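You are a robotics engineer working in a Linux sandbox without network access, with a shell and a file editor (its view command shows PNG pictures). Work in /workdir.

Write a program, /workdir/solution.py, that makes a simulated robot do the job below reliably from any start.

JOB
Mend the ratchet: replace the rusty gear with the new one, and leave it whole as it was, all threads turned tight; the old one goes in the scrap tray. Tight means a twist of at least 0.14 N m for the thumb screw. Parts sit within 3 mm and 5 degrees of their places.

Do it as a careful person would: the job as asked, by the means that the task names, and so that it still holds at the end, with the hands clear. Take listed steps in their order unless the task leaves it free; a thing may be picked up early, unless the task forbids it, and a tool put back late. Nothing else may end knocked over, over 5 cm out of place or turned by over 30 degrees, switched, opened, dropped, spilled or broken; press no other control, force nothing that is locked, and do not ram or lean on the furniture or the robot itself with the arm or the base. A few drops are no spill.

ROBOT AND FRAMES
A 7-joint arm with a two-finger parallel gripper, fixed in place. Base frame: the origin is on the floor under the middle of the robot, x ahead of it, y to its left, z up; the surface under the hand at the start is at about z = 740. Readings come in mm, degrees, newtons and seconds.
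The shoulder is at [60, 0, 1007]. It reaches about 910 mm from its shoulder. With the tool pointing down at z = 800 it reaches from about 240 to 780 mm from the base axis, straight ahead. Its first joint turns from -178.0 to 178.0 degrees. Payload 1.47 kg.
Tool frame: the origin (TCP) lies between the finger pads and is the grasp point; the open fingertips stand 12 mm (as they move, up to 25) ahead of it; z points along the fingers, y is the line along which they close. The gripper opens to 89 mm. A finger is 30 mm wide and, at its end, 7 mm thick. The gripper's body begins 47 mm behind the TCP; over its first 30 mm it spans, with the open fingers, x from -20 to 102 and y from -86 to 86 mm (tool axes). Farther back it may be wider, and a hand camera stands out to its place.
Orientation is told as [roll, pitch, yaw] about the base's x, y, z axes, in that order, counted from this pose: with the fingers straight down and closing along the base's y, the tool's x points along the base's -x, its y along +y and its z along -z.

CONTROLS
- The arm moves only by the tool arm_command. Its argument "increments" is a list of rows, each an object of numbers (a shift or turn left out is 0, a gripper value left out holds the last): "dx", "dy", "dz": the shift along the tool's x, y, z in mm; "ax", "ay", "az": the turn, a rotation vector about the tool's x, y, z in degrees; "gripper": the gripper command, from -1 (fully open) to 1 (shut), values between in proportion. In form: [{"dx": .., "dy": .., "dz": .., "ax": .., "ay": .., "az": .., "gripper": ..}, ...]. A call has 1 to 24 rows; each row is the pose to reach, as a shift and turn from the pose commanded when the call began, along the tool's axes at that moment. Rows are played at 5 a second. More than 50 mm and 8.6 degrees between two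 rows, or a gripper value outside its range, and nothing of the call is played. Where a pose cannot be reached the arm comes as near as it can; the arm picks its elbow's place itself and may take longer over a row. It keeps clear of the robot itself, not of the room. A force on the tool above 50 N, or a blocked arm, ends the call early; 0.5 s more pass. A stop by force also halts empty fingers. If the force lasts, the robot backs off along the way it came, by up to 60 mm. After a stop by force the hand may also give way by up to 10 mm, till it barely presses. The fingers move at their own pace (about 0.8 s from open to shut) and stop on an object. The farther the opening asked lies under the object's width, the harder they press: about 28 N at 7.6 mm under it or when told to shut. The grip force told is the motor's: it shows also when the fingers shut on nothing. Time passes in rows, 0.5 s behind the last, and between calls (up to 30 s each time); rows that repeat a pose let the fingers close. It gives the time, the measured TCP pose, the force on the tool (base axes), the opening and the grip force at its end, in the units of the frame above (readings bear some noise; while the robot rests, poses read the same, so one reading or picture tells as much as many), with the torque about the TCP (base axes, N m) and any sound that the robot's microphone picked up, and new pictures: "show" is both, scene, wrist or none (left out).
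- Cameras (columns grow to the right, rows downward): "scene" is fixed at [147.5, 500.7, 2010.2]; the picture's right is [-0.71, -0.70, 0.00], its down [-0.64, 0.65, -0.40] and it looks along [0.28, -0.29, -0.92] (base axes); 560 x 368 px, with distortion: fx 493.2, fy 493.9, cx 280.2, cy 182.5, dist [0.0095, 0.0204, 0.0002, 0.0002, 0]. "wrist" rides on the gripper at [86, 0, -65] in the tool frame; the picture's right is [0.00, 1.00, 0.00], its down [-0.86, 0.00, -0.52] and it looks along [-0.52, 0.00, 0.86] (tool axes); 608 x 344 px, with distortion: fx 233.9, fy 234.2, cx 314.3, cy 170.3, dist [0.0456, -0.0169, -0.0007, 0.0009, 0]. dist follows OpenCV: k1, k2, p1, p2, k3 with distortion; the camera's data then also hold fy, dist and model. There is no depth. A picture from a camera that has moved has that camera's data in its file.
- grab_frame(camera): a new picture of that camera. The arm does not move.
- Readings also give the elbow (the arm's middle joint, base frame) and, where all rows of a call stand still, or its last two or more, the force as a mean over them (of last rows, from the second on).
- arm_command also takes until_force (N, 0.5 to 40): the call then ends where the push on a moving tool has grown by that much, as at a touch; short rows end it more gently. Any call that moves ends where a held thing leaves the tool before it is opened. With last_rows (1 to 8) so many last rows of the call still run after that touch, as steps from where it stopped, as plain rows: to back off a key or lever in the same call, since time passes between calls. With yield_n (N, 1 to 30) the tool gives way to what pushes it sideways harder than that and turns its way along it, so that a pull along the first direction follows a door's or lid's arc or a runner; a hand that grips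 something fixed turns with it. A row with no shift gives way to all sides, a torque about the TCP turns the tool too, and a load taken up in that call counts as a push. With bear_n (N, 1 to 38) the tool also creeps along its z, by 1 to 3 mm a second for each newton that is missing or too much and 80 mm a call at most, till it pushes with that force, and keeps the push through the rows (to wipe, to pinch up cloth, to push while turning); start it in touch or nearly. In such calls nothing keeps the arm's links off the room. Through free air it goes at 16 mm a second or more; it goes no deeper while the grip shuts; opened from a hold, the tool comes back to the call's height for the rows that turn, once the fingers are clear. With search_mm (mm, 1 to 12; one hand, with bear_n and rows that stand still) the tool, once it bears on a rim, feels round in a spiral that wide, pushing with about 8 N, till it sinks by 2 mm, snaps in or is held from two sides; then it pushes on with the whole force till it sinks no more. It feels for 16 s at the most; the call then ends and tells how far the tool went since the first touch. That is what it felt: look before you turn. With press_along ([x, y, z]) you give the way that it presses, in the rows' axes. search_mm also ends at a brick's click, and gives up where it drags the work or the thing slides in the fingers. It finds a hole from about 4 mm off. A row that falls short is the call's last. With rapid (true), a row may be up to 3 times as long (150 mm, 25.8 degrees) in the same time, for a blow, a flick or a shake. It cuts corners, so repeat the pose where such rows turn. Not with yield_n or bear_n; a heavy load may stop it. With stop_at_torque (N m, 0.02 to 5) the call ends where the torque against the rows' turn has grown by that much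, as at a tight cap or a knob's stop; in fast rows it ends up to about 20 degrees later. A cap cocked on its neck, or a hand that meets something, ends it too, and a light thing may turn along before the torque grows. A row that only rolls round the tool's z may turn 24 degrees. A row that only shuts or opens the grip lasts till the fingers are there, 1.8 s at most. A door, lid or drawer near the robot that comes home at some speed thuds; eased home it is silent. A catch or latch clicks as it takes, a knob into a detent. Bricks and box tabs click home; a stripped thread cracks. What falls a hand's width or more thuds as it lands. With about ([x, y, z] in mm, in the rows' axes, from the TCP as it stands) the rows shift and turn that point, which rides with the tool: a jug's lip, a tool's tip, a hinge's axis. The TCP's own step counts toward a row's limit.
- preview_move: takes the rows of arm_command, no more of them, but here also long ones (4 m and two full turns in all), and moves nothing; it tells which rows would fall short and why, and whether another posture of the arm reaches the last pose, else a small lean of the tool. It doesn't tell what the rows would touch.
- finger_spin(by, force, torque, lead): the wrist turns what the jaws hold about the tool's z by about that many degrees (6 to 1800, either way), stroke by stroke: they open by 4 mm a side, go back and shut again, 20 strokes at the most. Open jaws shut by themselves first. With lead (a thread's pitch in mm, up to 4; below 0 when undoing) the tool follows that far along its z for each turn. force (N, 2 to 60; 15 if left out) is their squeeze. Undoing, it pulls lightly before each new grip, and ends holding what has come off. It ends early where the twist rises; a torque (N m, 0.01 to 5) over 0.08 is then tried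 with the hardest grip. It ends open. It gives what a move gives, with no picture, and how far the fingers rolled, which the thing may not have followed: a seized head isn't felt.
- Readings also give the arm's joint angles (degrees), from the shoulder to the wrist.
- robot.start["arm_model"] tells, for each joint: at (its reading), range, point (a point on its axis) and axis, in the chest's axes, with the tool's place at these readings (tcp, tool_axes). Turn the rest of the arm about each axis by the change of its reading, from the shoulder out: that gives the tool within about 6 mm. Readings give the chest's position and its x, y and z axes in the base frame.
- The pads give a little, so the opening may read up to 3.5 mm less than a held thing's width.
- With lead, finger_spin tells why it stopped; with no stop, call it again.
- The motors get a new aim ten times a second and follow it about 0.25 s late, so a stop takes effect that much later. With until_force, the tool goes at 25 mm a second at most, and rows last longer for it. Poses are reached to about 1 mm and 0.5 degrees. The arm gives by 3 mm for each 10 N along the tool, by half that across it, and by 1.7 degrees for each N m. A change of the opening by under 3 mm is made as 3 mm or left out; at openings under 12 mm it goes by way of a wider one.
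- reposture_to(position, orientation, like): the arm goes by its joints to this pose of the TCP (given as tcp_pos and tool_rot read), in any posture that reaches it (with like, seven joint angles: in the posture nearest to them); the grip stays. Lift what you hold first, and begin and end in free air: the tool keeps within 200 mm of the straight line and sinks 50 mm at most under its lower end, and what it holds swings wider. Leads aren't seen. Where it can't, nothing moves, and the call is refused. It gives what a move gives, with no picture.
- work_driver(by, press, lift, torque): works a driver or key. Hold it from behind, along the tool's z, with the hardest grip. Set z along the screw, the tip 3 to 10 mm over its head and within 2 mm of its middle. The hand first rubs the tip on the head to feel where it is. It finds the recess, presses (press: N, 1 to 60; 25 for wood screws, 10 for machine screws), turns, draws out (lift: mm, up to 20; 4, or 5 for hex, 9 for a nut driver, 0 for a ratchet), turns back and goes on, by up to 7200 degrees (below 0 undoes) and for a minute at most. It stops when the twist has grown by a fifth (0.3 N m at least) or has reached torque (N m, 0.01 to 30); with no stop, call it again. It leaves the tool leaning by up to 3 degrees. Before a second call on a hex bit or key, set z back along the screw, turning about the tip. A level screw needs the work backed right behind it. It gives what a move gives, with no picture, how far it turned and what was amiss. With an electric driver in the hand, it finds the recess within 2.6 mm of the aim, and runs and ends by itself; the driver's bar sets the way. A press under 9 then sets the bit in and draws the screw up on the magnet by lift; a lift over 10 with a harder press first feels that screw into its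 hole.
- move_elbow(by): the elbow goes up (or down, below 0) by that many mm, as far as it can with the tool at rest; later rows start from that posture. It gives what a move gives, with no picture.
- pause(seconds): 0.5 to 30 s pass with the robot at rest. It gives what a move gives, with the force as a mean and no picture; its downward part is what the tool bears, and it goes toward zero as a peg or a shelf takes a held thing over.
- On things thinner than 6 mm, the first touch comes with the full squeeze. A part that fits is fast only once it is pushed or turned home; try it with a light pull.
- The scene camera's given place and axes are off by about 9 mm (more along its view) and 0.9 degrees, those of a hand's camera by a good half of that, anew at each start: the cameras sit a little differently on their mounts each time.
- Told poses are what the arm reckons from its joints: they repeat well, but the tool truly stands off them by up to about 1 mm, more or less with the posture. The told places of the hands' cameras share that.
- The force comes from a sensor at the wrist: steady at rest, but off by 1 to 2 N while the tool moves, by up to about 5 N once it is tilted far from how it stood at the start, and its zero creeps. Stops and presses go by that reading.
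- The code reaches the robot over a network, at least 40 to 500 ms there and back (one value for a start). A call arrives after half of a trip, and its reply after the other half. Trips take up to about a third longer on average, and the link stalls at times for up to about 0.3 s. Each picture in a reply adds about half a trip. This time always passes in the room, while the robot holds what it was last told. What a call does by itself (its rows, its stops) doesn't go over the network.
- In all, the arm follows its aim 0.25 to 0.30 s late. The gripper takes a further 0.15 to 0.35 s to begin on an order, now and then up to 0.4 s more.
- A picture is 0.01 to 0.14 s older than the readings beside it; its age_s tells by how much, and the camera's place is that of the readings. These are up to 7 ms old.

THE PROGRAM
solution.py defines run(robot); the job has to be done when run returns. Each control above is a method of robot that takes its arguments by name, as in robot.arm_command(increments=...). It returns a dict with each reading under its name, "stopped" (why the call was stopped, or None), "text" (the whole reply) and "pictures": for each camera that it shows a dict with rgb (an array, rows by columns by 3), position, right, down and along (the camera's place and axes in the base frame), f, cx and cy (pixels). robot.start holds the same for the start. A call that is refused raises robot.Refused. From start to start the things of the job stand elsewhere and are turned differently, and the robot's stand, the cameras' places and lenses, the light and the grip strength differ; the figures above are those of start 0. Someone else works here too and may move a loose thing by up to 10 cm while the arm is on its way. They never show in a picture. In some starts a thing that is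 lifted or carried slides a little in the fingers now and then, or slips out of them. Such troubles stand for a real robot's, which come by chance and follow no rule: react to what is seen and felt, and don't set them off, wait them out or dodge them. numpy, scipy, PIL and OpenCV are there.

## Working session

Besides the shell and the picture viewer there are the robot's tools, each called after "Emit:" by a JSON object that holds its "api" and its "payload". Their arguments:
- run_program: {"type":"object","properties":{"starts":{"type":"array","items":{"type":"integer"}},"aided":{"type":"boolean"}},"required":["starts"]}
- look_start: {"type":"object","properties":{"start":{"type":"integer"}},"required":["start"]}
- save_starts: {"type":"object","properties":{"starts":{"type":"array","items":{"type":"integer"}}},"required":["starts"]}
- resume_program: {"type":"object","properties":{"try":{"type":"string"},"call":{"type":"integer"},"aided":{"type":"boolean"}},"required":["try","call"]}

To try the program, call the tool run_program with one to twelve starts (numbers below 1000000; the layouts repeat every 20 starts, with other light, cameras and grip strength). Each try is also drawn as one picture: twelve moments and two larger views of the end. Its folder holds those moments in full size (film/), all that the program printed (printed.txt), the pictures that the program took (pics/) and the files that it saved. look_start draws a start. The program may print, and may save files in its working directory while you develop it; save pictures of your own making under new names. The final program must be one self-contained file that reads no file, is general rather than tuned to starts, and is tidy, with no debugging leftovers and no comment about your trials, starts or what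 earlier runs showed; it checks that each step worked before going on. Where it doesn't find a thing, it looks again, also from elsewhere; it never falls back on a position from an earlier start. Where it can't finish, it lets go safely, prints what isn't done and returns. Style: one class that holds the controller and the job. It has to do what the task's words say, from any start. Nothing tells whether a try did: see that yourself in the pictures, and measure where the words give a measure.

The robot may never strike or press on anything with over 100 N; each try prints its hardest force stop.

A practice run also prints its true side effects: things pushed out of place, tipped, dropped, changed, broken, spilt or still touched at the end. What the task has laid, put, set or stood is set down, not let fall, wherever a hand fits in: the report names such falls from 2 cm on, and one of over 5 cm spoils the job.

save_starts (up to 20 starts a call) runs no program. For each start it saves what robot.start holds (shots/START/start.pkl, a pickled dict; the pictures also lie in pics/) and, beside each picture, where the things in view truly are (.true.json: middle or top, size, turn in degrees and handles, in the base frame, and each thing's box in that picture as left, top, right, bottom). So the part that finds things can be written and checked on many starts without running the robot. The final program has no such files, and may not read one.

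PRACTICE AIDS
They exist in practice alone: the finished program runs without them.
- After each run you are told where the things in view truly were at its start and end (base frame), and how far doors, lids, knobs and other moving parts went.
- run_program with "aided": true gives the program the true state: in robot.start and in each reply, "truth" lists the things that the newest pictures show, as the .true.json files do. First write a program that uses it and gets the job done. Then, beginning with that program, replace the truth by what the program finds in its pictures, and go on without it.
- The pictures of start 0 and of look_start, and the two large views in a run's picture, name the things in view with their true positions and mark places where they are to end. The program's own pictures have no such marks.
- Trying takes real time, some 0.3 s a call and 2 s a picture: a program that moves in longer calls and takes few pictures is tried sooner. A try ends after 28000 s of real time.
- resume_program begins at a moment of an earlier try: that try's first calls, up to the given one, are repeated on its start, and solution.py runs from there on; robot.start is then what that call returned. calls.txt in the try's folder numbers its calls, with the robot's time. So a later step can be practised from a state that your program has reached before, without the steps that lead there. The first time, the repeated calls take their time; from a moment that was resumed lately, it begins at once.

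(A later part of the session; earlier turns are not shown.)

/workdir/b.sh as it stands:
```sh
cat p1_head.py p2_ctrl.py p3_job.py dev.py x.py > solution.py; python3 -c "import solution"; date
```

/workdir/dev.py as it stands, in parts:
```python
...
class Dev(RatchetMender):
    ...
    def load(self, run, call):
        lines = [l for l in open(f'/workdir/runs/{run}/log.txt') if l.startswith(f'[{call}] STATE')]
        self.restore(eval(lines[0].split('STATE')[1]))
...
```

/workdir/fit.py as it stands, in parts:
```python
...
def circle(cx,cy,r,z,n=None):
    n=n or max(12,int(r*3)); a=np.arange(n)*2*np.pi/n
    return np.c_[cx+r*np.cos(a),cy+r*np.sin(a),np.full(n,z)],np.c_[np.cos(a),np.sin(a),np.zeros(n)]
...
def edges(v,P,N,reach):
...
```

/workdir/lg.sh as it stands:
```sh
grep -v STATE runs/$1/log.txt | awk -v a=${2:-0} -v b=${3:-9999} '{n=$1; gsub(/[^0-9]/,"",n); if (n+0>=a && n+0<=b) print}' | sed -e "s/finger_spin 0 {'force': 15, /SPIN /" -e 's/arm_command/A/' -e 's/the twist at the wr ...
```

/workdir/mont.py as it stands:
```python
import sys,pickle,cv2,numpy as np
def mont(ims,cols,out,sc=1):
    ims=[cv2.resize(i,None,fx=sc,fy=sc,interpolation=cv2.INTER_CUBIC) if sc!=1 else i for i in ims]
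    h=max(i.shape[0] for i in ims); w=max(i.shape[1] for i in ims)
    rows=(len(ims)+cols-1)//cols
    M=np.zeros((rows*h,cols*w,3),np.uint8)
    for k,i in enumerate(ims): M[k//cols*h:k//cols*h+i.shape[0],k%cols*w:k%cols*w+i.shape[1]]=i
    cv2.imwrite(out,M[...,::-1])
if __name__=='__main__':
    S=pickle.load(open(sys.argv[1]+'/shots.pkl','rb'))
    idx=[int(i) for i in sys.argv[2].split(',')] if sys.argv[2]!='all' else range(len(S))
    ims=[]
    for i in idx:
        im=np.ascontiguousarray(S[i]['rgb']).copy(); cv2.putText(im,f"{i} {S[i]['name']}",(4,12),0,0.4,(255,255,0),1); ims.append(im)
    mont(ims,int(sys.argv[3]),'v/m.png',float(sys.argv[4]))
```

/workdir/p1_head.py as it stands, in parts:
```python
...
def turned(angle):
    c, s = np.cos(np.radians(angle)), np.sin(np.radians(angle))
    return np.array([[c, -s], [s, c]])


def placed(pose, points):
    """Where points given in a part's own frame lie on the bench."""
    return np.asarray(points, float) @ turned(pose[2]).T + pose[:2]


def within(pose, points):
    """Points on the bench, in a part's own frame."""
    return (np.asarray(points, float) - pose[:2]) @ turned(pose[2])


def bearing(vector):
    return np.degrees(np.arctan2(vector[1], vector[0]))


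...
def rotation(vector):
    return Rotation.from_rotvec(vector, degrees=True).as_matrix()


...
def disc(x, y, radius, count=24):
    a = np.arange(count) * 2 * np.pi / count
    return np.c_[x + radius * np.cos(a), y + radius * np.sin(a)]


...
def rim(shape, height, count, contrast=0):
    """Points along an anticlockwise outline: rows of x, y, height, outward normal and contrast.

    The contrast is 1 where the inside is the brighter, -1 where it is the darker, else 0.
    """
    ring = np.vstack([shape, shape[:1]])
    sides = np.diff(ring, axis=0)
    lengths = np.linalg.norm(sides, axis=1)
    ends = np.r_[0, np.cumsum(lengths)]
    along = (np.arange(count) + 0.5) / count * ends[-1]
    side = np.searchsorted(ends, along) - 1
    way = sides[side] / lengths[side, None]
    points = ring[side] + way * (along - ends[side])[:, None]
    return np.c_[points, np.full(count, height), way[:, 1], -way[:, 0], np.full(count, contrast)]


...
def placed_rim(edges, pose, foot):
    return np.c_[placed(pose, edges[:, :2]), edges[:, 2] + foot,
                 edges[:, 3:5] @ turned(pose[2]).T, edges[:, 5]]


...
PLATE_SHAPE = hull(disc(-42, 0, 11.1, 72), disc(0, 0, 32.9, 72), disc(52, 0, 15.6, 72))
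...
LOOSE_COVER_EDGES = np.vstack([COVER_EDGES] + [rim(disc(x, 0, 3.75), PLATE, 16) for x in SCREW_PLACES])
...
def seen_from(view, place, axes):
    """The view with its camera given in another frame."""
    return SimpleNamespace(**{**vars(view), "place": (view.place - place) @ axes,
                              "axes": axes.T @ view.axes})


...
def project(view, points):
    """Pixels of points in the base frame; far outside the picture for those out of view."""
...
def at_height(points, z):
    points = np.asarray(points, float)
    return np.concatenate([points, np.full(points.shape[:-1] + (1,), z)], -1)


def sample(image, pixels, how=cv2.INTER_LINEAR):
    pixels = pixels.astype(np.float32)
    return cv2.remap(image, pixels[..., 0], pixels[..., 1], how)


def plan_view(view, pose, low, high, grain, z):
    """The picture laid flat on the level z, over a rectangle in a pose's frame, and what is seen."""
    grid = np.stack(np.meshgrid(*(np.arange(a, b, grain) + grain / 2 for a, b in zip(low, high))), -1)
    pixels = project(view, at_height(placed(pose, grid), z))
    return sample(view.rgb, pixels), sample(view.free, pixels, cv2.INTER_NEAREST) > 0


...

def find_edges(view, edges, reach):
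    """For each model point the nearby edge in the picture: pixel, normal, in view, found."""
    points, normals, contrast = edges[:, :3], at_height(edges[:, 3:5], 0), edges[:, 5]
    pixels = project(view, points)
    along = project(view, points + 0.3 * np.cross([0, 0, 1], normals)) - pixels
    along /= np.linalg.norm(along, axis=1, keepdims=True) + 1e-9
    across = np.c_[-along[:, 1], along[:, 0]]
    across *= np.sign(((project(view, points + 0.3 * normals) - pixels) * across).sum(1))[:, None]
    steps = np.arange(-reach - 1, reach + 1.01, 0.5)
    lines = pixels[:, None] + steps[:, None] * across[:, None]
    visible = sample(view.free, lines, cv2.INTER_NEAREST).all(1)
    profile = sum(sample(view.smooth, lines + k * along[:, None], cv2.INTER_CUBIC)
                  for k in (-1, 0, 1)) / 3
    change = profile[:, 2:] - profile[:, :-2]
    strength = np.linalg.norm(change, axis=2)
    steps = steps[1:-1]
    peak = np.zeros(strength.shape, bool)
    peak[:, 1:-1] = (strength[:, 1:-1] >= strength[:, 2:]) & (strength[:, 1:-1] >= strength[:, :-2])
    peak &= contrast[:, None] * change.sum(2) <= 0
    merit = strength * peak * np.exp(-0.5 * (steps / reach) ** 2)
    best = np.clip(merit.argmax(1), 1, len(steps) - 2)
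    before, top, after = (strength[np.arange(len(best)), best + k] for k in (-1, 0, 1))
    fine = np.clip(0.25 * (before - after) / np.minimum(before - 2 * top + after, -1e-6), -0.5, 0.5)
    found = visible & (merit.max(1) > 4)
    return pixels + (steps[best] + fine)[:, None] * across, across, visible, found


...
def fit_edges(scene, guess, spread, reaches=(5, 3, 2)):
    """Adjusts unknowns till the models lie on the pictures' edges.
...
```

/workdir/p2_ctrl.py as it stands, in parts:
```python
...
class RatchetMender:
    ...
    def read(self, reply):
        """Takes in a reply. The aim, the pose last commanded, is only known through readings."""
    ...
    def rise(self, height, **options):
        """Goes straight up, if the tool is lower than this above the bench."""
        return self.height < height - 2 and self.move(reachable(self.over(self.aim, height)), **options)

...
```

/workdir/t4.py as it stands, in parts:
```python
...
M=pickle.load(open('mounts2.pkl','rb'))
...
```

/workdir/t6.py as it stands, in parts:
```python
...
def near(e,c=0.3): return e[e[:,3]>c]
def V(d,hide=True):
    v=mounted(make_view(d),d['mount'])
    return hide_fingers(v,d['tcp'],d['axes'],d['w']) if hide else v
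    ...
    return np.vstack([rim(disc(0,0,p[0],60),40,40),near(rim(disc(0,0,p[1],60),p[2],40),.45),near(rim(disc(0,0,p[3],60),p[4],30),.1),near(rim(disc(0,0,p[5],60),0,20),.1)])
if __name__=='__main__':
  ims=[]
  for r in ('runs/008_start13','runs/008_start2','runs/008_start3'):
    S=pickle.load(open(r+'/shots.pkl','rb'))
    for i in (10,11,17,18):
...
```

```bash
cd /workdir && for r in 22 23 26 27 29 30 32 35; do echo == $r; grep -h "DROP" runs/023_start$r/log.txt | sed -e 's/array//g' -e 's/\.0\b//g' | cut -c1-150; done; sh lg.sh 023_start27 150 170 200;  sh lg.sh 023_start22 188 200 200
```

```text
== 22
[70] DROP the inner thumb screw [([565, -61, 748], 156, 75)] [([ 100., -116.])]
[121] DROP the outer thumb screw [([614, -44, 748], -9, 75)] [([ 83., -67.])]
[152] DROP the cover [([592, -47, 761], -96, 23)] [([ 86., -89.])]
[180] DROP the rusty gear [([767, 153, 757], -49, 110)] [([-112.,   88.])]
== 23
[64] DROP the inner thumb screw [([555, -113, 748], -59, 75)] [([204., -76.])]
[109] DROP the outer thumb screw [([422, -11, 748], -76, 75)] [([ 101., -208.])]
[137] DROP the cover [([573, 76, 767], -65, 38)] [([ 15., -57.])]
[165] DROP the rusty gear [([698, 196, 768], 3, 0)] [([-105.,   69.])]
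[199] DROP the new gear [([605, 106, 805], 46, 0)] [([-15., -25.])]
== 26
[71] DROP the inner thumb screw [([526, -180, 768], -18, 75)] [([ 220., -106.])]
[115] DROP the outer thumb screw [([502, 45, 748], 36, 75)] [([  -6., -129.])]
[144] DROP the cover [([620, 30, 806], -89, 53)] [([ 10., -11.])]
== 27
[68] DROP the inner thumb screw [([606, 13, 760], -22, 76)] [([ 77., -24.])]
[115] DROP the outer thumb screw [([531, -36, 748], -27, 75)] [([126., -99.])]
[146] DROP the cover [([562, 21, 756], -92, 15)] [([ 69., -68.])]
== 29
[68] DROP the inner thumb screw [([543, -114, 748], -8, 75)] [([205., -87.])]
[115] DROP the outer thumb screw [([515, -4, 748], 126, 75)] [([  95., -115.])]
[143] DROP the cover [([533, 23, 747], -79, 0)] [([ 68., -97.])]
[171] DROP the rusty gear [([628, 131, 806], -91, 0)] [([-40.,  -2.])]
[207] DROP the new gear [([532, 88, 759], -126, 104)] [([  3., -98.])]
== 30
[69] DROP the inner thumb screw [([515, -282, 780], -54, 180)] [([ 223., -115.])]
[118] DROP the outer thumb screw [([515, -197, 758], 101, 32)] [([ 138., -115.])]
[148] DROP the cover [([559, -88, 762], -48, 26)] [([ 29., -71.])]
[176] DROP the rusty gear [([542, 17, 757], -74, 110)] [([-76., -88.])]
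[208] DROP the new gear [([569, -12, 764], 100, 128)] [([-47., -61.])]
== 32
[76] DROP the inner thumb screw [([568, -27, 748], -165, 76)] [([ 17., -62.])]
[126] DROP the outer thumb screw [([498, -5, 748], 13, 75)] [([  -5., -132.])]
[154] DROP the cover [([626, -20, 808], -87, 36)] [([10., -4.])]
[182] DROP the rusty gear [([675, 90, 773], -79, 57)] [([-99.,  46.])]
[216] DROP the new gear [([540, 50, 757], -25, 110)] [([-60., -90.])]
== 35
[74] DROP the inner thumb screw [([617, -102, 748], -176, 75)] [([192., -63.])]
[118] DROP the outer thumb screw [([595, -24, 748], -8, 75)] [([114., -85.])]
[146] DROP the cover [([548, -14, 759], -93, 12)] [([ 104., -132.])]
[174] DROP the rusty gear [([709, 291, 761], 135, 110)] [([-200.,   29.])]
[205] DROP the new gear [([634, 149, 779], -68, 0)] [([-59., -46.])]
    #151 A 13 {} t591.7 [562.1, -13.8, 870.1] [-0.1, 0, -90] F[0.2, 0, -0.1] T0 w88.7/0 j4.6,-90.6 e1281
    #153 A 2 {} t593.4 [562.2, -13.9, 919.4] [-0.1, 0, -90.1] F[0.2, 0, -0.7] T-0.01 w88.7/0.1 j4.7,-90.8 e1288
    #154 A 20 {} t598.3 [568.7, 93.9, 1025.1] [-0.2, 0.1, 113.4] F[-0.3, -0.1, -0.3] T0 w88.7/0.1 j1.6,77.3 e1291
    #155 A 4 {} t600 [569.7, 110.1, 1040.6] [0, -0.1, 89.8] F[0.5, 0, -0.3] T0 w88.7/0.1 j1,102.5 e1289
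[156] tray 0.82 [679.42 288.84  90.  ]
[156] T scrap tray [([680, 290, 752], -90, 0)]
    #157 A 7 {} t603.8 [630, 89.6, 855.5] [0.1, -0.1, 89.8] F[0, -0.2, 0.1] T0 w36/0.1 j-3.4,97.7 e1244
    #158 A 3 {uf: 6} t606.2 [630, 90.6, 820] [0.1, -0.1, 89.9] F[0, -0.2, -0.4] T0.01 w36.5/0 j-3.3,97.6 e1234
    #160 A 1 {} t608.3 [630, 90.6, 820.2] [0.1, -0.1, 90.4] F[0, -0.1, -0.3] T0 w18.8/21 j-3.2,97.1 e1234
    #162 A 6 {uf: 12} t611.4 [630, 90.9, 845.4] [0, -0.1, 89.9] F[0.1, -0.3, -0.4] T0 w0/15.8 j-3.5,97.7 e1241 stopped in row 6: the held thing left the tool; the commanded pose is now the measured on
    #188 A 20 {} t617.3 [635.9, 65.7, 1024.1] [-0.2, -0.3, 113.9] F[0, 0.2, -0.2] T-0.01 w88.7/0 j-4.6,71.4 e1263
    #189 A 4 {} t618.8 [620.2, 59.7, 1039.9] [-0.1, 0, 90.7] F[-0.2, 0.1, -0.2] T0.01 w88.7/0.1 j-7.6,94 e1272
[190] locate the new gear [(0.82, array([ -93., -210.])), (0.45, array([48.,  2.])), (0.45, array([ -0., -11.]))]
    #191 A 9 {} t622 [469, 145.7, 855.4] [0, 0.1, 90.3] F[0, 0.2, -0.3] T0 w88.7/0 j-1.3,109.3 e1297
[192] spot the new gear [469.47 133.67  67.29] 0.9
[192] T new gear [([469, 134, 767], -24, 0)]
    #193 A 3 {} t624 [469.5, 133.6, 855.2] [0, 0, 67.2] F[0, 0.4, -0.4] T-0.01 w36.4/0 j-2.4,130.8 e1298
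    #194 A 2 {} t625 [470, 133.3, 837.1] [0, 0.1, 67.2] F[0.2, 0.2, -0.2] T0 w36.4/0 j-2.4,130.7 e1295
    #195 A 3 {uf: 6} t627.3 [469, 133.8, 801.4] [0, 0, 67.2] F[-0.3, 0.3, -0.1] T-0.01 w36.4/0.1 j-2.3,130.5 e1288
    #196 A 2 {uf: 6} t628.4 [469, 133.8, 801.6] [0, 0, 67.2] F[-0.2, 0.2, -0.2] T-0.01 w36.4/0.1 j-2.3,130.5 e1288
    #197 A 2 {uf: 6} t629.5 [470.3, 133.5, 800.5] [0, 0, 67.2] F[0, 0, -0.2] T0 w36.4/0.1 j-2.3,130.4 e1288
    #198 A 2 {uf: 6} t630.5 [469.1, 133.9, 801.7] [0, 0, 67.7] F[0, 0.1, -0.3] T0 w36.4/0.1 j-2.2,130 e1288
[199] in hand the new gear (3, 1.5, 3, 0.5, 4, 2) [ -1.04   0.33 -60.53  -0.04  -0.8   -0.42] 0.09
[199] T new gear [([417, 170, 768], -29, 0)]
```

```bash
cd /workdir && cat > ds.py <<'E'
import pickle,glob,numpy as np
from t6 import *
def cases():
    out=[]
    for r in sorted(glob.glob('runs/022_*')+glob.glob('runs/023_*')):
        S=pickle.load(open(r+'/shots.pkl','rb')); far=[];near=[]
        for d in S:
            if ' far ' in d['name']:
                if near or len(far)==4: far=[];near=[]
                far.append(d)
            elif ' near ' in d['name']:
                near.append(d)
                if len(near)==3:
                    nm=d['name'].split(' near ')[1]
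                    out.append(dict(run=r[5:],name=nm,kind='screw' if 'screw' in nm else nm.split()[1],far=far,near=near,target=d['target'],ratchet=d['ratchet'],bench=d['bench']))
    return out
if __name__=='__main__':
    C=cases(); pickle.dump(C,open('cases.pkl','wb')); print(len(C))
    ims=[]
    for i,c in enumerate(C):
        if c['kind'] in('new','rusty'):
            p=np.array(c['target'][0])
            v=max((V(d) for d in c['far']),key=lambda v:-np.linalg.norm(project(v,p)-(304,120)))
            x,y=project(v,p).astype(int); im=np.pad(v.rgb,((60,60),(60,60),(0,0)))[y:y+120,x:x+120].copy()
            im=cv2.resize(im,None,fx=2,fy=2,interpolation=cv2.INTER_CUBIC); cv2.putText(im,f"{i} {c['kind']} {c['target'][2]}",(4,12),0,0.4,(255,255,0),1); ims.append(im)
    mont(ims,7,'v/m.png')
E
python3 ds.py
```

```text
55
```

View /workdir/v/m.png

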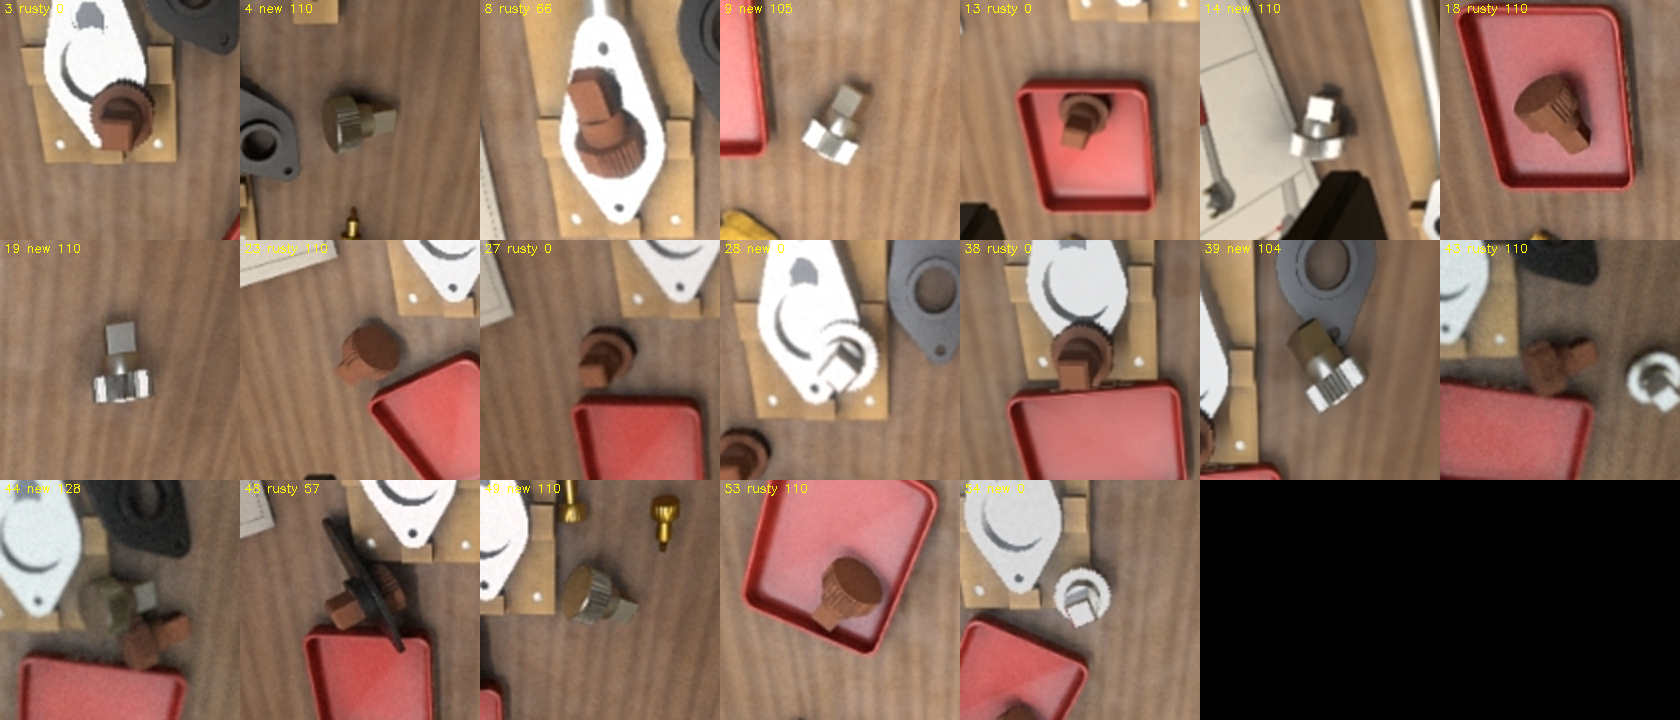

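```bash
cd /workdir && nproc && python3 - <<'E'
import re
s=open('p1_head.py').read()
s=s.replace('''    """Points along an anticlockwise outline: rows of x, y, height, outward normal and contrast.

    The contrast is 1 where the inside is the brighter, -1 where it is the darker, else 0.
    """''','''    """Edge points along an anticlockwise outline.

    Each is a row of x, y, height, outward normal, contrast and rise. The contrast is 1 where the
    inside is the brighter, -1 where it is the darker, else 0. The rise is 1 on an upright edge.
    """''')
s=s.replace('''    return np.c_[points, np.full(count, height), way[:, 1], -way[:, 0], np.full(count, contrast)]''','''    return np.c_[points, np.full(count, height), way[:, 1], -way[:, 0], [[contrast, 0]] * count]''')
s=s.replace("edges[:, 3:5] @ turned(pose[2]).T, edges[:, 5]]","edges[:, 3:5] @ turned(pose[2]).T, edges[:, 5:]]")
s=s.replace('''def find_edges(view, edges, reach):
    """For each model point the nearby edge in the picture: pixel, normal, in view, found."""
    points, normals, contrast = edges[:, :3], at_height(edges[:, 3:5], 0), edges[:, 5]
    pixels = project(view, points)
    along = project(view, points + 0.3 * np.cross([0, 0, 1], normals)) - pixels
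    along /= np.linalg.norm(along, axis=1, keepdims=True) + 1e-9
''','''def project_edges(view, edges):
    """The pixels of edge points, and the direction in which each edge runs there."""
    pixels = project(view, edges[:, :3])
    tangents = np.where(edges[:, 6:], (0, 0, 1), np.c_[-edges[:, 4], edges[:, 3], edges[:, 6]])
    along = project(view, edges[:, :3] + 0.3 * tangents) - pixels
    return pixels, along / (np.linalg.norm(along, axis=1, keepdims=True) + 1e-9)


def find_edges(view, edges, reach):
    """For each model point the nearby edge in the picture: pixel, normal, in view, found."""
    points, normals, contrast = edges[:, :3], at_height(edges[:, 3:5], 0), edges[:, 5]
    pixels, along = project_edges(view, edges)
''')
open('p1_head.py','w').write(s)
E
cat t4.py | head -30; cat > f1.py <<'E'
from t6 import *
import sys,time
SCREW_PROFILE=np.array([(2.9,0,12),(6.0,12,28),(10.2,28,40)])
GEAR_PROFILE=np.array([(21.5,0,18),(13.5,18,34),(11.0,34,55)])
def outline(profile,eye):
    rows=[]
    for k,(radius,low,high) in enumerate(profile):
        rows+=[rim(disc(0,0,radius),z,int(2*radius)) for z,j in ((low,k-1),(high,k+1)) if not 0<=j<len(profile) or profile[j][0]<radius]
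        for side in (-1,1):
            n=turned(bearing(eye)+side*np.degrees(np.arccos(min(radius/np.hypot(*eye[:2]),1))))[:,0]
            rows+=[[*(radius*n),z,*n,0,1] for z in np.arange(low+1,high,2)]
    e=np.vstack(rows)
    rays=eye-e[:,:3]; rays/=np.linalg.norm(rays,axis=1,keepdims=True)
    p=e[:,None,:3]+np.arange(1.5,60,3)[:,None]*rays[:,None]
    r=np.hypot(p[...,0],p[...,1])
    hid=np.any([((r<R-0.6)&(p[...,2]>lo)&(p[...,2]<hi)).any(1) for R,lo,hi in profile],0)
    return e[~hid]
def edge_maps(view,T=0.25,sig=1.0):
    im=np.sqrt(view.smooth)
    gx,gy=cv2.Sobel(im,-1,1,0)/8,cv2.Sobel(im,-1,0,1)/8
    s=[np.linalg.norm(gy*np.cos(a)-gx*np.sin(a),axis=2) for a in np.arange(8)*np.pi/8]
    return np.array([cv2.GaussianBlur((np.clip((s[k]-s[k-4])/T,0,1)*view.free).astype(np.float32),(0,0),sig) for k in range(8)])
def stances(tilts,step=15):
    return [rotation((0,0,a))@rotation((0,t,0)) for t in tilts for a in (np.arange(0,360,step) if t%180 else [0])]
PARTS=dict(screw=SimpleNamespace(shape=lambda eye:outline(SCREW_PROFILE,eye),mid=20,stances=stances((0,35,75,110,180))),
 new=SimpleNamespace(shape=lambda eye:outline(GEAR_PROFILE,eye),mid=27,stances=stances((0,30,65,108,180))),
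 cover=SimpleNamespace(shape=lambda eye:LOOSE_COVER_EDGES[::2],mid=5,stances=[rotation(np.r_[l,0])@rotation((0,0,a)) for l in [(0,0),*disc(0,0,15,6)] for a in range(0,360,8)]))
PARTS['rusty']=PARTS['new']
def coarse(views,part,centre,half,grain=2.5,zs=np.arange(5,70,5)):
    g=np.arange(-half,half+.1,grain)
    P=np.stack(np.meshgrid(centre[0]+g,centre[1]+g,centre[2]+zs),-1).reshape(-1,3)
    mid=np.r_[centre[:2],centre[2]+20]
    sc=np.zeros((len(part.stances),len(P)),np.float32)
    for v in views:
        if not hasattr(v,'maps'): v.maps=np.pad(edge_maps(v),((0,0),(200,200),(200,200)))
        H,W=v.maps.shape[1:]
        px=np.clip(np.round(project(v,P)),-80,(W-320,H-320)).astype(int)+200
        flat,inv=np.unique(px[:,1]*W+px[:,0],return_inverse=True)
        c=project(v,mid); M=v.maps.ravel()
        for i,R in enumerate(part.stances):
            lv=seen_from(v,mid-R[:,2]*part.mid,R)
            p,al=project_edges(lv,part.shape(lv.place))
            b=np.round(np.arctan2(al[:,1],al[:,0])*8/np.pi).astype(int)%8
            o=np.clip(np.round(p-c),-110,110).astype(int)
            sc[i]+=M[flat[:,None]+(b*H*W+o[:,1]*W+o[:,0])].mean(1)[inv]
    best=sc.argmax(1); s=sc.max(1)/len(views)
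    return [(s[i],P[best[i]],part.stances[i]) for i in np.argsort(-s)]
def refine(views,part,mid,R):
    for reaches in ((5,4),(3,2)):
        E=[part.shape((v.place-mid)@R+(0,0,part.mid))-(0,0,part.mid,0,0,0,0) for v in views]
        x,sh=fit_edges(lambda x:[(seen_from(v,mid+x[:3],R@rotation(x[3:])),e) for v,e in zip(views,E)],np.zeros(6),np.array([5,5,5,10,10,10.]),reaches)
        mid,R=mid+x[:3],R@rotation(x[3:])
    return np.mean(sh),mid,R
def job(i):
    c=C[i]; part=PARTS[c['kind']]; views=[V(d) for d in c['near']]
    rng=np.random.default_rng(i); t=np.array(c['target'][0]); t0=time.time()
    cen=np.r_[t[:2]+rng.uniform(-20,20,2),c['bench']]
    F=coarse(views,part,cen,30); t1=time.time()
    fits=[refine(views,part,m,R)+(s,k) for k,(s,m,R) in enumerate(F[:6])]
    sh,m,R,s,k=max(fits,key=lambda f:f[0])
    cc=m+(R@(7.4,0,2.3) if c['kind']=='cover' else 0)
    return f"{i} {c['kind']} tilt {c['target'][2]} z{t[2]-740:.0f} -> {np.degrees(np.arccos(R[2,2])):.0f} err {cc-t} sh {sh:.2f} coarse {s:.2f}#{k} {t1-t0:.1f}s {time.time()-t1:.1f}s",(m,R)
C=pickle.load(open('cases.pkl','rb'))
if __name__=='__main__':
    import multiprocessing as mp
    cv2.setNumThreads(1)
    with mp.Pool(4) as p: res=p.map(job,sorted(range(len(C)),key=lambda i:C[i]['kind']))
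    for r,_ in res: print(r)
E
OMP_NUM_THREADS=1 OPENBLAS_NUM_THREADS=1 python3 f1.py
```

```text
2
from p1_head import *
from mont import mont
import pickle,glob,time
np.set_printoptions(precision=1,suppress=True,linewidth=200)
M=pickle.load(open('mounts2.pkl','rb'))
def tru(d,n):
    for t in d['truth'] or []:
        if t['name']==n and 'centre' in t: return np.r_[t['centre'][:2],t.get('yaw',0)]
def overlay(v,edges,half=50,sc=3):
    px=project(v,edges[:,:3]); c=np.round(px.mean(0)).astype(int)
    im=cv2.copyMakeBorder(v.rgb,200,200,200,200,cv2.BORDER_CONSTANT)[c[1]-half+200:c[1]+half+200,c[0]-half+200:c[0]+half+200]
    im=cv2.resize(im,None,fx=sc,fy=sc,interpolation=cv2.INTER_CUBIC)
    for p in (px-c+half+.5)*sc-.5: cv2.circle(im,tuple(np.round(p).astype(int)),0,(0,255,0),-1)
    return im
if __name__=='__main__':
  ims=[]
  for r in sorted(M):
    S=pickle.load(open(r+'/shots.pkl','rb'))
    for d in S[-3:]:
        ax=Rotation.from_euler('xyz',d['rot'],degrees=True).as_matrix()@FINGERS_DOWN
        v=hide_fingers(mounted(make_view(d),M[r]),np.array(d['tcp']),ax,d['w']); tp=tru(d,'new gear')
        if tp is None: continue
        s,p=match(v,GEAR_SKETCH,740,tp[:2]+(7,-5),40,1.2,np.arange(0,90,7.5))
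        q,sh=fit_pose([v],GEAR_EDGES,740,p)
        e=p-tp;e[2]=wrap(e[2],90);e2=q-tp;e2[2]=wrap(e2[2],90)
        print(r,f'{s:.2f}',e,f'{sh:.2f}',e2,'cam',v.place-np.r_[tp[:2],740])
        ims.append(overlay(v,placed_rim(GEAR_EDGES,q,740),50,2))
  mont(ims,9,'v/m.png')
2 cover tilt 16 z18 -> 14 err [ 1.02  0.74 -0.93] sh 0.83 coarse 0.53#5 9.5s 0.4s
7 cover tilt 12 z14 -> 12 err [ 0.38 -0.64 -0.11] sh 0.81 coarse 0.52#3 9.6s 0.3s
12 cover tilt 12 z20 -> 12 err [-0.46  0.37 -1.14] sh 0.90 coarse 0.58#4 9.8s 0.3s
17 cover tilt 12 z17 -> 12 err [ 0.7   0.8  -0.42] sh 0.84 coarse 0.48#3 9.7s 0.3s
22 cover tilt 23 z21 -> 23 err [ 0.81 -0.58 -0.81] sh 0.87 coarse 0.53#3 8.6s 0.2s
26 cover tilt 38 z27 -> 34 err [ 1.18  1.11 -1.08] sh 0.63 coarse 0.50#0 9.6s 0.3s
31 cover tilt 53 z66 -> 11 err [-0.8  18.55  0.42] sh 0.26 coarse 0.42#4 10.6s 0.3s
34 cover tilt 15 z16 -> 14 err [ 0.4   0.45 -1.22] sh 0.85 coarse 0.57#1 9.2s 0.4s
37 cover tilt 0 z7 -> 1 err [ 0.15  0.29 -0.7 ] sh 0.92 coarse 0.57#0 8.8s 0.3s
42 cover tilt 26 z22 -> 21 err [ 1.11  0.5  -2.12] sh 0.65 coarse 0.56#0 9.0s 0.3s
47 cover tilt 36 z68 -> 27 err [-1.32  1.2  -5.51] sh 0.39 coarse 0.46#4 9.5s 0.3s
52 cover tilt 12 z19 -> 13 err [ 0.59 -0.22 -0.19] sh 0.94 coarse 0.67#0 9.1s 0.3s
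4 new tilt 110 z17 -> 25 err [10.13  5.14  7.72] sh 0.41 coarse 0.42#2 3.6s 0.3s
9 new tilt 105 z19 -> 106 err [ 0.07 -0.05 -1.35] sh 0.58 coarse 0.47#0 3.7s 0.5s
14 new tilt 110 z17 -> 111 err [-0.08  1.07  0.14] sh 0.59 coarse 0.50#0 3.9s 0.5s
19 new tilt 110 z17 -> 103 err [-0.18 -2.21  1.17] sh 0.50 coarse 0.43#4 3.5s 0.5s
28 new tilt 0 z65 -> 170 err [  0.11   1.9  -28.39] sh 0.53 coarse 0.64#0 3.5s 0.5s
39 new tilt 104 z19 -> 108 err [-1.98  0.78 -1.38] sh 0.52 coarse 0.49#1 3.7s 0.4s
44 new tilt 128 z24 -> 177 err [ 15.75   0.6  -15.77] sh 0.41 coarse 0.49#0 3.6s 0.5s
49 new tilt 110 z17 -> 112 err [-0.33  0.29 -1.35] sh 0.60 coarse 0.51#1 3.4s 0.5s
54 new tilt 0 z39 -> 179 err [ -0.25  -0.53 -35.55] sh 0.83 coarse 0.68#0 3.3s 0.3s
3 rusty tilt 0 z65 -> 2 err [ 2.24 -1.59 -6.81] sh 0.42 coarse 0.50#1 3.5s 0.4s
8 rusty tilt 66 z50 -> 65 err [-0.18 -0.66 -0.75] sh 0.57 coarse 0.49#4 3.2s 0.3s
13 rusty tilt 0 z31 -> 2 err [-0.38  0.07 -0.81] sh 0.54 coarse 0.66#0 3.1s 0.4s
18 rusty tilt 110 z21 -> 109 err [-0.6   0.15 -0.4 ] sh 0.55 coarse 0.50#2 3.6s 0.4s
23 rusty tilt 110 z17 -> 110 err [0.23 0.01 0.87] sh 0.63 coarse 0.57#0 3.2s 0.4s
27 rusty tilt 0 z28 -> 176 err [ -1.84   1.37 -35.19] sh 0.68 coarse 0.53#1 3.7s 0.4s
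38 rusty tilt 0 z66 -> 174 err [ -1.82   1.4  -36.4 ] sh 0.53 coarse 0.63#0 3.4s 0.5s
43 rusty tilt 110 z17 -> 111 err [0.52 0.11 0.45] sh 0.56 coarse 0.45#0 3.5s 0.4s
48 rusty tilt 57 z33 -> 29 err [ 2.06  1.99 -1.96] sh 0.39 coarse 0.47#3 3.0s 0.4s
53 rusty tilt 110 z21 -> 108 err [-0.37  0.2   0.9 ] sh 0.65 coarse 0.55#0 3.1s 0.5s
0 screw tilt 75 z8 -> 77 err [-0.16  0.72 -1.52] sh 0.81 coarse 0.58#0 2.5s 0.4s
1 screw tilt 75 z8 -> 75 err [-0.02  1.12 -1.04] sh 0.81 coarse 0.55#4 2.5s 0.4s
5 screw tilt 75 z8 -> 76 err [ 0.22 -1.   -0.46] sh 0.80 coarse 0.57#2 2.4s 0.4s
6 screw tilt 180 z20 -> 178 err [ 0.07 -0.07  0.08] sh 0.70 coarse 0.76#0 2.5s 0.4s
10 screw tilt 75 z8 -> 77 err [-0.6  -1.27 -1.06] sh 0.62 coarse 0.57#3 2.2s 0.4s
11 screw tilt 75 z8 -> 75 err [-0.4  -0.27 -2.16] sh 0.82 coarse 0.61#0 2.7s 0.4s
15 screw tilt 75 z8 -> 76 err [ 0.36  0.59 -0.74] sh 0.83 coarse 0.59#1 2.4s 0.4s
16 screw tilt 75 z8 -> 75 err [-0.16  0.38 -0.85] sh 0.80 coarse 0.59#0 2.4s 0.3s
20 screw tilt 75 z8 -> 75 err [ 0.6  -0.47 -1.88] sh 0.82 coarse 0.58#4 2.3s 0.4s
21 screw tilt 75 z8 -> 75 err [-0.27 -0.62 -1.57] sh 0.86 coarse 0.65#1 2.4s 0.4s
24 screw tilt 75 z8 -> 38 err [-0.69  0.52 -9.69] sh 0.60 coarse 0.57#3 2.5s 0.4s
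25 screw tilt 75 z8 -> 76 err [-0.53  0.04 -1.56] sh 0.85 coarse 0.61#0 2.3s 0.3s
29 screw tilt 75 z28 -> 74 err [ 0.13 -0.94 -0.78] sh 0.73 coarse 0.66#1 2.4s 0.3s
30 screw tilt 75 z8 -> 75 err [ 0.28 -0.95 -1.64] sh 0.80 coarse 0.69#0 2.3s 0.3s
32 screw tilt 76 z20 -> 74 err [-0.11 -0.27 -0.58] sh 0.76 coarse 0.66#0 2.4s 0.3s
33 screw tilt 75 z8 -> 76 err [-0.16  0.46 -1.42] sh 0.82 coarse 0.64#0 2.4s 0.3s
35 screw tilt 75 z8 -> 76 err [ 0.71  0.97 -1.12] sh 0.78 coarse 0.67#0 1.7s 0.2s
36 screw tilt 75 z8 -> 76 err [-0.14  0.13 -0.64] sh 0.86 coarse 0.59#2 2.5s 0.4s
40 screw tilt 180 z40 -> 2 err [  0.91   0.27 -27.17] sh 0.71 coarse 0.93#0 2.4s 0.4s
41 screw tilt 32 z18 -> 32 err [ 0.11 -0.53  0.4 ] sh 0.75 coarse 0.66#3 2.5s 0.3s
45 screw tilt 76 z8 -> 76 err [-0.1  -0.28 -1.33] sh 0.71 coarse 0.58#4 1.7s 0.2s
46 screw tilt 75 z8 -> 75 err [-0.88  0.25 -1.3 ] sh 0.82 coarse 0.52#5 2.4s 0.4s
50 screw tilt 75 z8 -> 76 err [ 1.4  -0.14 -0.9 ] sh 0.66 coarse 0.63#2 1.7s 0.3s
51 screw tilt 75 z8 -> 74 err [-0.3  -0.27 -1.25] sh 0.83 coarse 0.59#4 1.2s 0.2s
```

```bash
cd /workdir && cat > f2.py <<'E'
from f1 import *
def lowest(part,R):
    return ((part.hull-(0,0,part.mid))@R[2]).min()
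for k,prof in (('screw',SCREW_PROFILE),('new',GEAR_PROFILE)):
    PARTS[k].hull=np.vstack([at_height(disc(0,0,r),z) for r,a,b in prof for z in (a,b)])
PARTS['cover'].hull=np.vstack([at_height(PLATE_SHAPE,0),at_height(disc(0,0,19.5),14.6)])
def coarse(views,part,centre,half,grain,levels,every=1,sig=1.0):
    g=np.arange(-half,half+.1,grain)
    P=np.stack(np.meshgrid(centre[0]+g,centre[1]+g,centre[2]+levels),-1).reshape(-1,3)
    base=np.r_[centre[:2],centre[2]+5]
    sc=np.zeros((len(part.stances),len(P)),np.float32); cnt=np.zeros(len(P))
    ups=[np.array([0,0,-lowest(part,R)]) for R in part.stances]
    for v in views:
        if not hasattr(v,'maps'): v.maps=np.pad(edge_maps(v,sig=sig),((0,0),(200,200),(200,200)))
        H,W=v.maps.shape[1:]
        pix=project(v,P)
        vis=sample(v.free,pix[None],cv2.INTER_NEAREST)[0]>0
        if vis.mean()<0.3: continue
        px=np.clip(np.round(pix),-80,(W-320,H-320)).astype(int)+200
        flat,inv=np.unique(px[:,1]*W+px[:,0],return_inverse=True)
        c=project(v,base); M=v.maps.ravel(); cnt+=vis
        for i,R in enumerate(part.stances):
            lv=seen_from(v,base+ups[i]-R[:,2]*part.mid,R)
            p,al=project_edges(lv,part.shape(lv.place)[::every])
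            b=np.round(np.arctan2(al[:,1],al[:,0])*8/np.pi).astype(int)%8
            o=np.clip(np.round(p-c),-110,110).astype(int)
            sc[i]+=M[flat[:,None]+(b*H*W+o[:,1]*W+o[:,0])].mean(1)[inv]*vis
    sc/=np.maximum(cnt,1.5)
    best=sc.argmax(1); s=sc.max(1)
    return [(s[i],P[best[i]]+ups[i],part.stances[i]) for i in np.argsort(-s)]
def jobfar(i):
    c=C[i]; part=PARTS[c['kind']]; views=[V(d) for d in c['far']]; t=np.array(c['target'][0]); t0=time.time()
    res=[]
    for u in np.arange(-200,301,100):
        for w in np.arange(-200,101,100):
            cen=np.r_[placed(c['ratchet'],(u,w)),c['bench']]
            F=coarse(views,part,cen,52,4,np.array([0,6,12,20,29,38]),2,1.2)
            s,m,R=F[0]
            vs=[v for v in views if sample(v.free,project(v,m)[None,None],cv2.INTER_NEAREST)[0,0]]
            sh,m2,R2=refine(vs,part,m,R) if vs else (0,m,R)
            res.append((s,sh,np.linalg.norm(m[:2]-t[:2]),within(c['ratchet'],m[:2])))
    rk=lambda k:[j for j,r in enumerate(sorted(res,key=k)) if r[2]<25][:1]
    tr=[r for r in res if r[2]<25]
    return f"{i} {c['kind']} tilt {c['target'][2]} rank {rk(lambda r:-r[0])} {rk(lambda r:-r[1])} {rk(lambda r:-r[0]-r[1])} true {np.round(max([r[:2] for r in tr],default=0),2)} best other {np.round(max(r[0] for r in res if r[2]>25),2)} {np.round(max(r[1] for r in res if r[2]>25),2)} {time.time()-t0:.0f}s"
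if __name__=='__main__':
    import multiprocessing as mp
    cv2.setNumThreads(1)
    with mp.Pool(2) as p:
        for r in p.imap(jobfar,[4,9,14,19,28,39,49,54,3,8,18,23,27,43,0,1,5,6,10,15,24,32,40,45]): print(r,flush=True)
E
OMP_NUM_THREADS=1 OPENBLAS_NUM_THREADS=1 timeout 560 python3 f2.py
```

```text
4 new tilt 110 rank [14] [10] [10] true [0.47 0.47] best other 0.699999988079071 0.82 14s
9 new tilt 105 rank [7] [9] [8] true [0.53 0.48] best other 0.699999988079071 0.58 15s
14 new tilt 110 rank [] [] [] true 0 best other 0.7300000190734863 0.68 15s
19 new tilt 110 rank [1] [0] [0] true [0.6  0.71] best other 0.6800000071525574 0.65 14s
28 new tilt 0 rank [2] [1] [1] true [0.63 0.71] best other 0.7099999785423279 0.77 14s
39 new tilt 104 rank [6] [1] [1] true [0.54 0.7 ] best other 0.6899999976158142 0.81 14s
49 new tilt 110 rank [8] [0] [0] true [0.52 0.66] best other 0.6100000143051147 0.55 12s
54 new tilt 0 rank [1] [1] [1] true [0.65 0.55] best other 0.7300000190734863 0.78 12s
3 rusty tilt 0 rank [1] [0] [0] true [0.7  0.81] best other 0.7300000190734863 0.6 13s
8 rusty tilt 66 rank [0] [1] [1] true [0.7  0.62] best other 0.6700000166893005 0.78 13s
18 rusty tilt 110 rank [7] [3] [4] true [0.56 0.55] best other 0.699999988079071 0.76 14s
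23 rusty tilt 110 rank [] [] [] true 0 best other 0.6299999952316284 0.76 13s
27 rusty tilt 0 rank [0] [1] [1] true [0.73 0.71] best other 0.6899999976158142 0.78 11s
43 rusty tilt 110 rank [8] [11] [9] true [0.54 0.48] best other 0.6700000166893005 0.7 12s
0 screw tilt 75 rank [] [] [] true 0 best other 0.7900000214576721 0.83 8s
1 screw tilt 75 rank [2] [0] [0] true [0.72 0.84] best other 0.800000011920929 0.65 7s
5 screw tilt 75 rank [18] [20] [18] true [0.47 0.47] best other 0.8100000023841858 0.76 8s
6 screw tilt 180 rank [1] [0] [0] true [0.74 0.93] best other 0.8199999928474426 0.64 7s
10 screw tilt 75 rank [15] [1] [7] true [0.49 0.71] best other 0.7599999904632568 0.74 7s
15 screw tilt 75 rank [] [] [] true 0 best other 0.7300000190734863 0.73 8s
24 screw tilt 75 rank [5] [0] [0] true [0.66 0.79] best other 0.699999988079071 0.66 7s
32 screw tilt 76 rank [1] [8] [2] true [0.71 0.54] best other 0.7300000190734863 0.77 8s
40 screw tilt 180 rank [3] [1] [2] true [0.71 0.65] best other 0.8100000023841858 0.81 7s
45 screw tilt 76 rank [1] [7] [6] true [0.7  0.58] best other 0.7400000095367432 0.84 7s
```

```bash
cd /workdir && cat > f3.py <<'E'
from f1 import *
def change(before,after,frame):
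    out=[]
    for v in (before,after):
        im,seen=plan_view(v,frame,(-330,-320),(450,180),2,c['bench']+12)
        out.append((np.sqrt(cv2.GaussianBlur(im.astype(np.float32),(0,0),1)),seen))
    (a,sa),(b,sb)=out
    k=np.ones((3,3),np.uint8)
    d=np.maximum(np.maximum(b-cv2.dilate(a,k),cv2.erode(a,k)-b),0)
    seen=cv2.erode((sa&sb).astype(np.uint8),np.ones((7,7),np.uint8))>0
    return np.linalg.norm(d,axis=2)*seen,seen
ims=[]
for i in (4,9,14,23,43,44,1,11,33,51,28,39):
    c=C[i]; p=C[i-1]
    D=[change(V(x),V(y),c['ratchet']) for x,y in zip(p['far'],c['far'])]
    d=sum(x for x,_ in D)/np.maximum(sum(s for _,s in D),1)
    im=np.clip(d*120,0,255).astype(np.uint8); im=np.dstack([im,im,np.maximum(im,(sum(s for _,s in D)==0)*90).astype(np.uint8)])
    q=(within(c['ratchet'],np.array(c['target'][0][:2]))-(-330,-320))/2
    cv2.circle(im,tuple(q.astype(int)),25,(0,255,0),1); cv2.putText(im,f"{i} {c['kind']}",(4,12),0,0.4,(255,255,0),1); ims.append(im)
mont(ims,4,'v/m.png')
E
python3 f3.py
```

```text
(no output)
```

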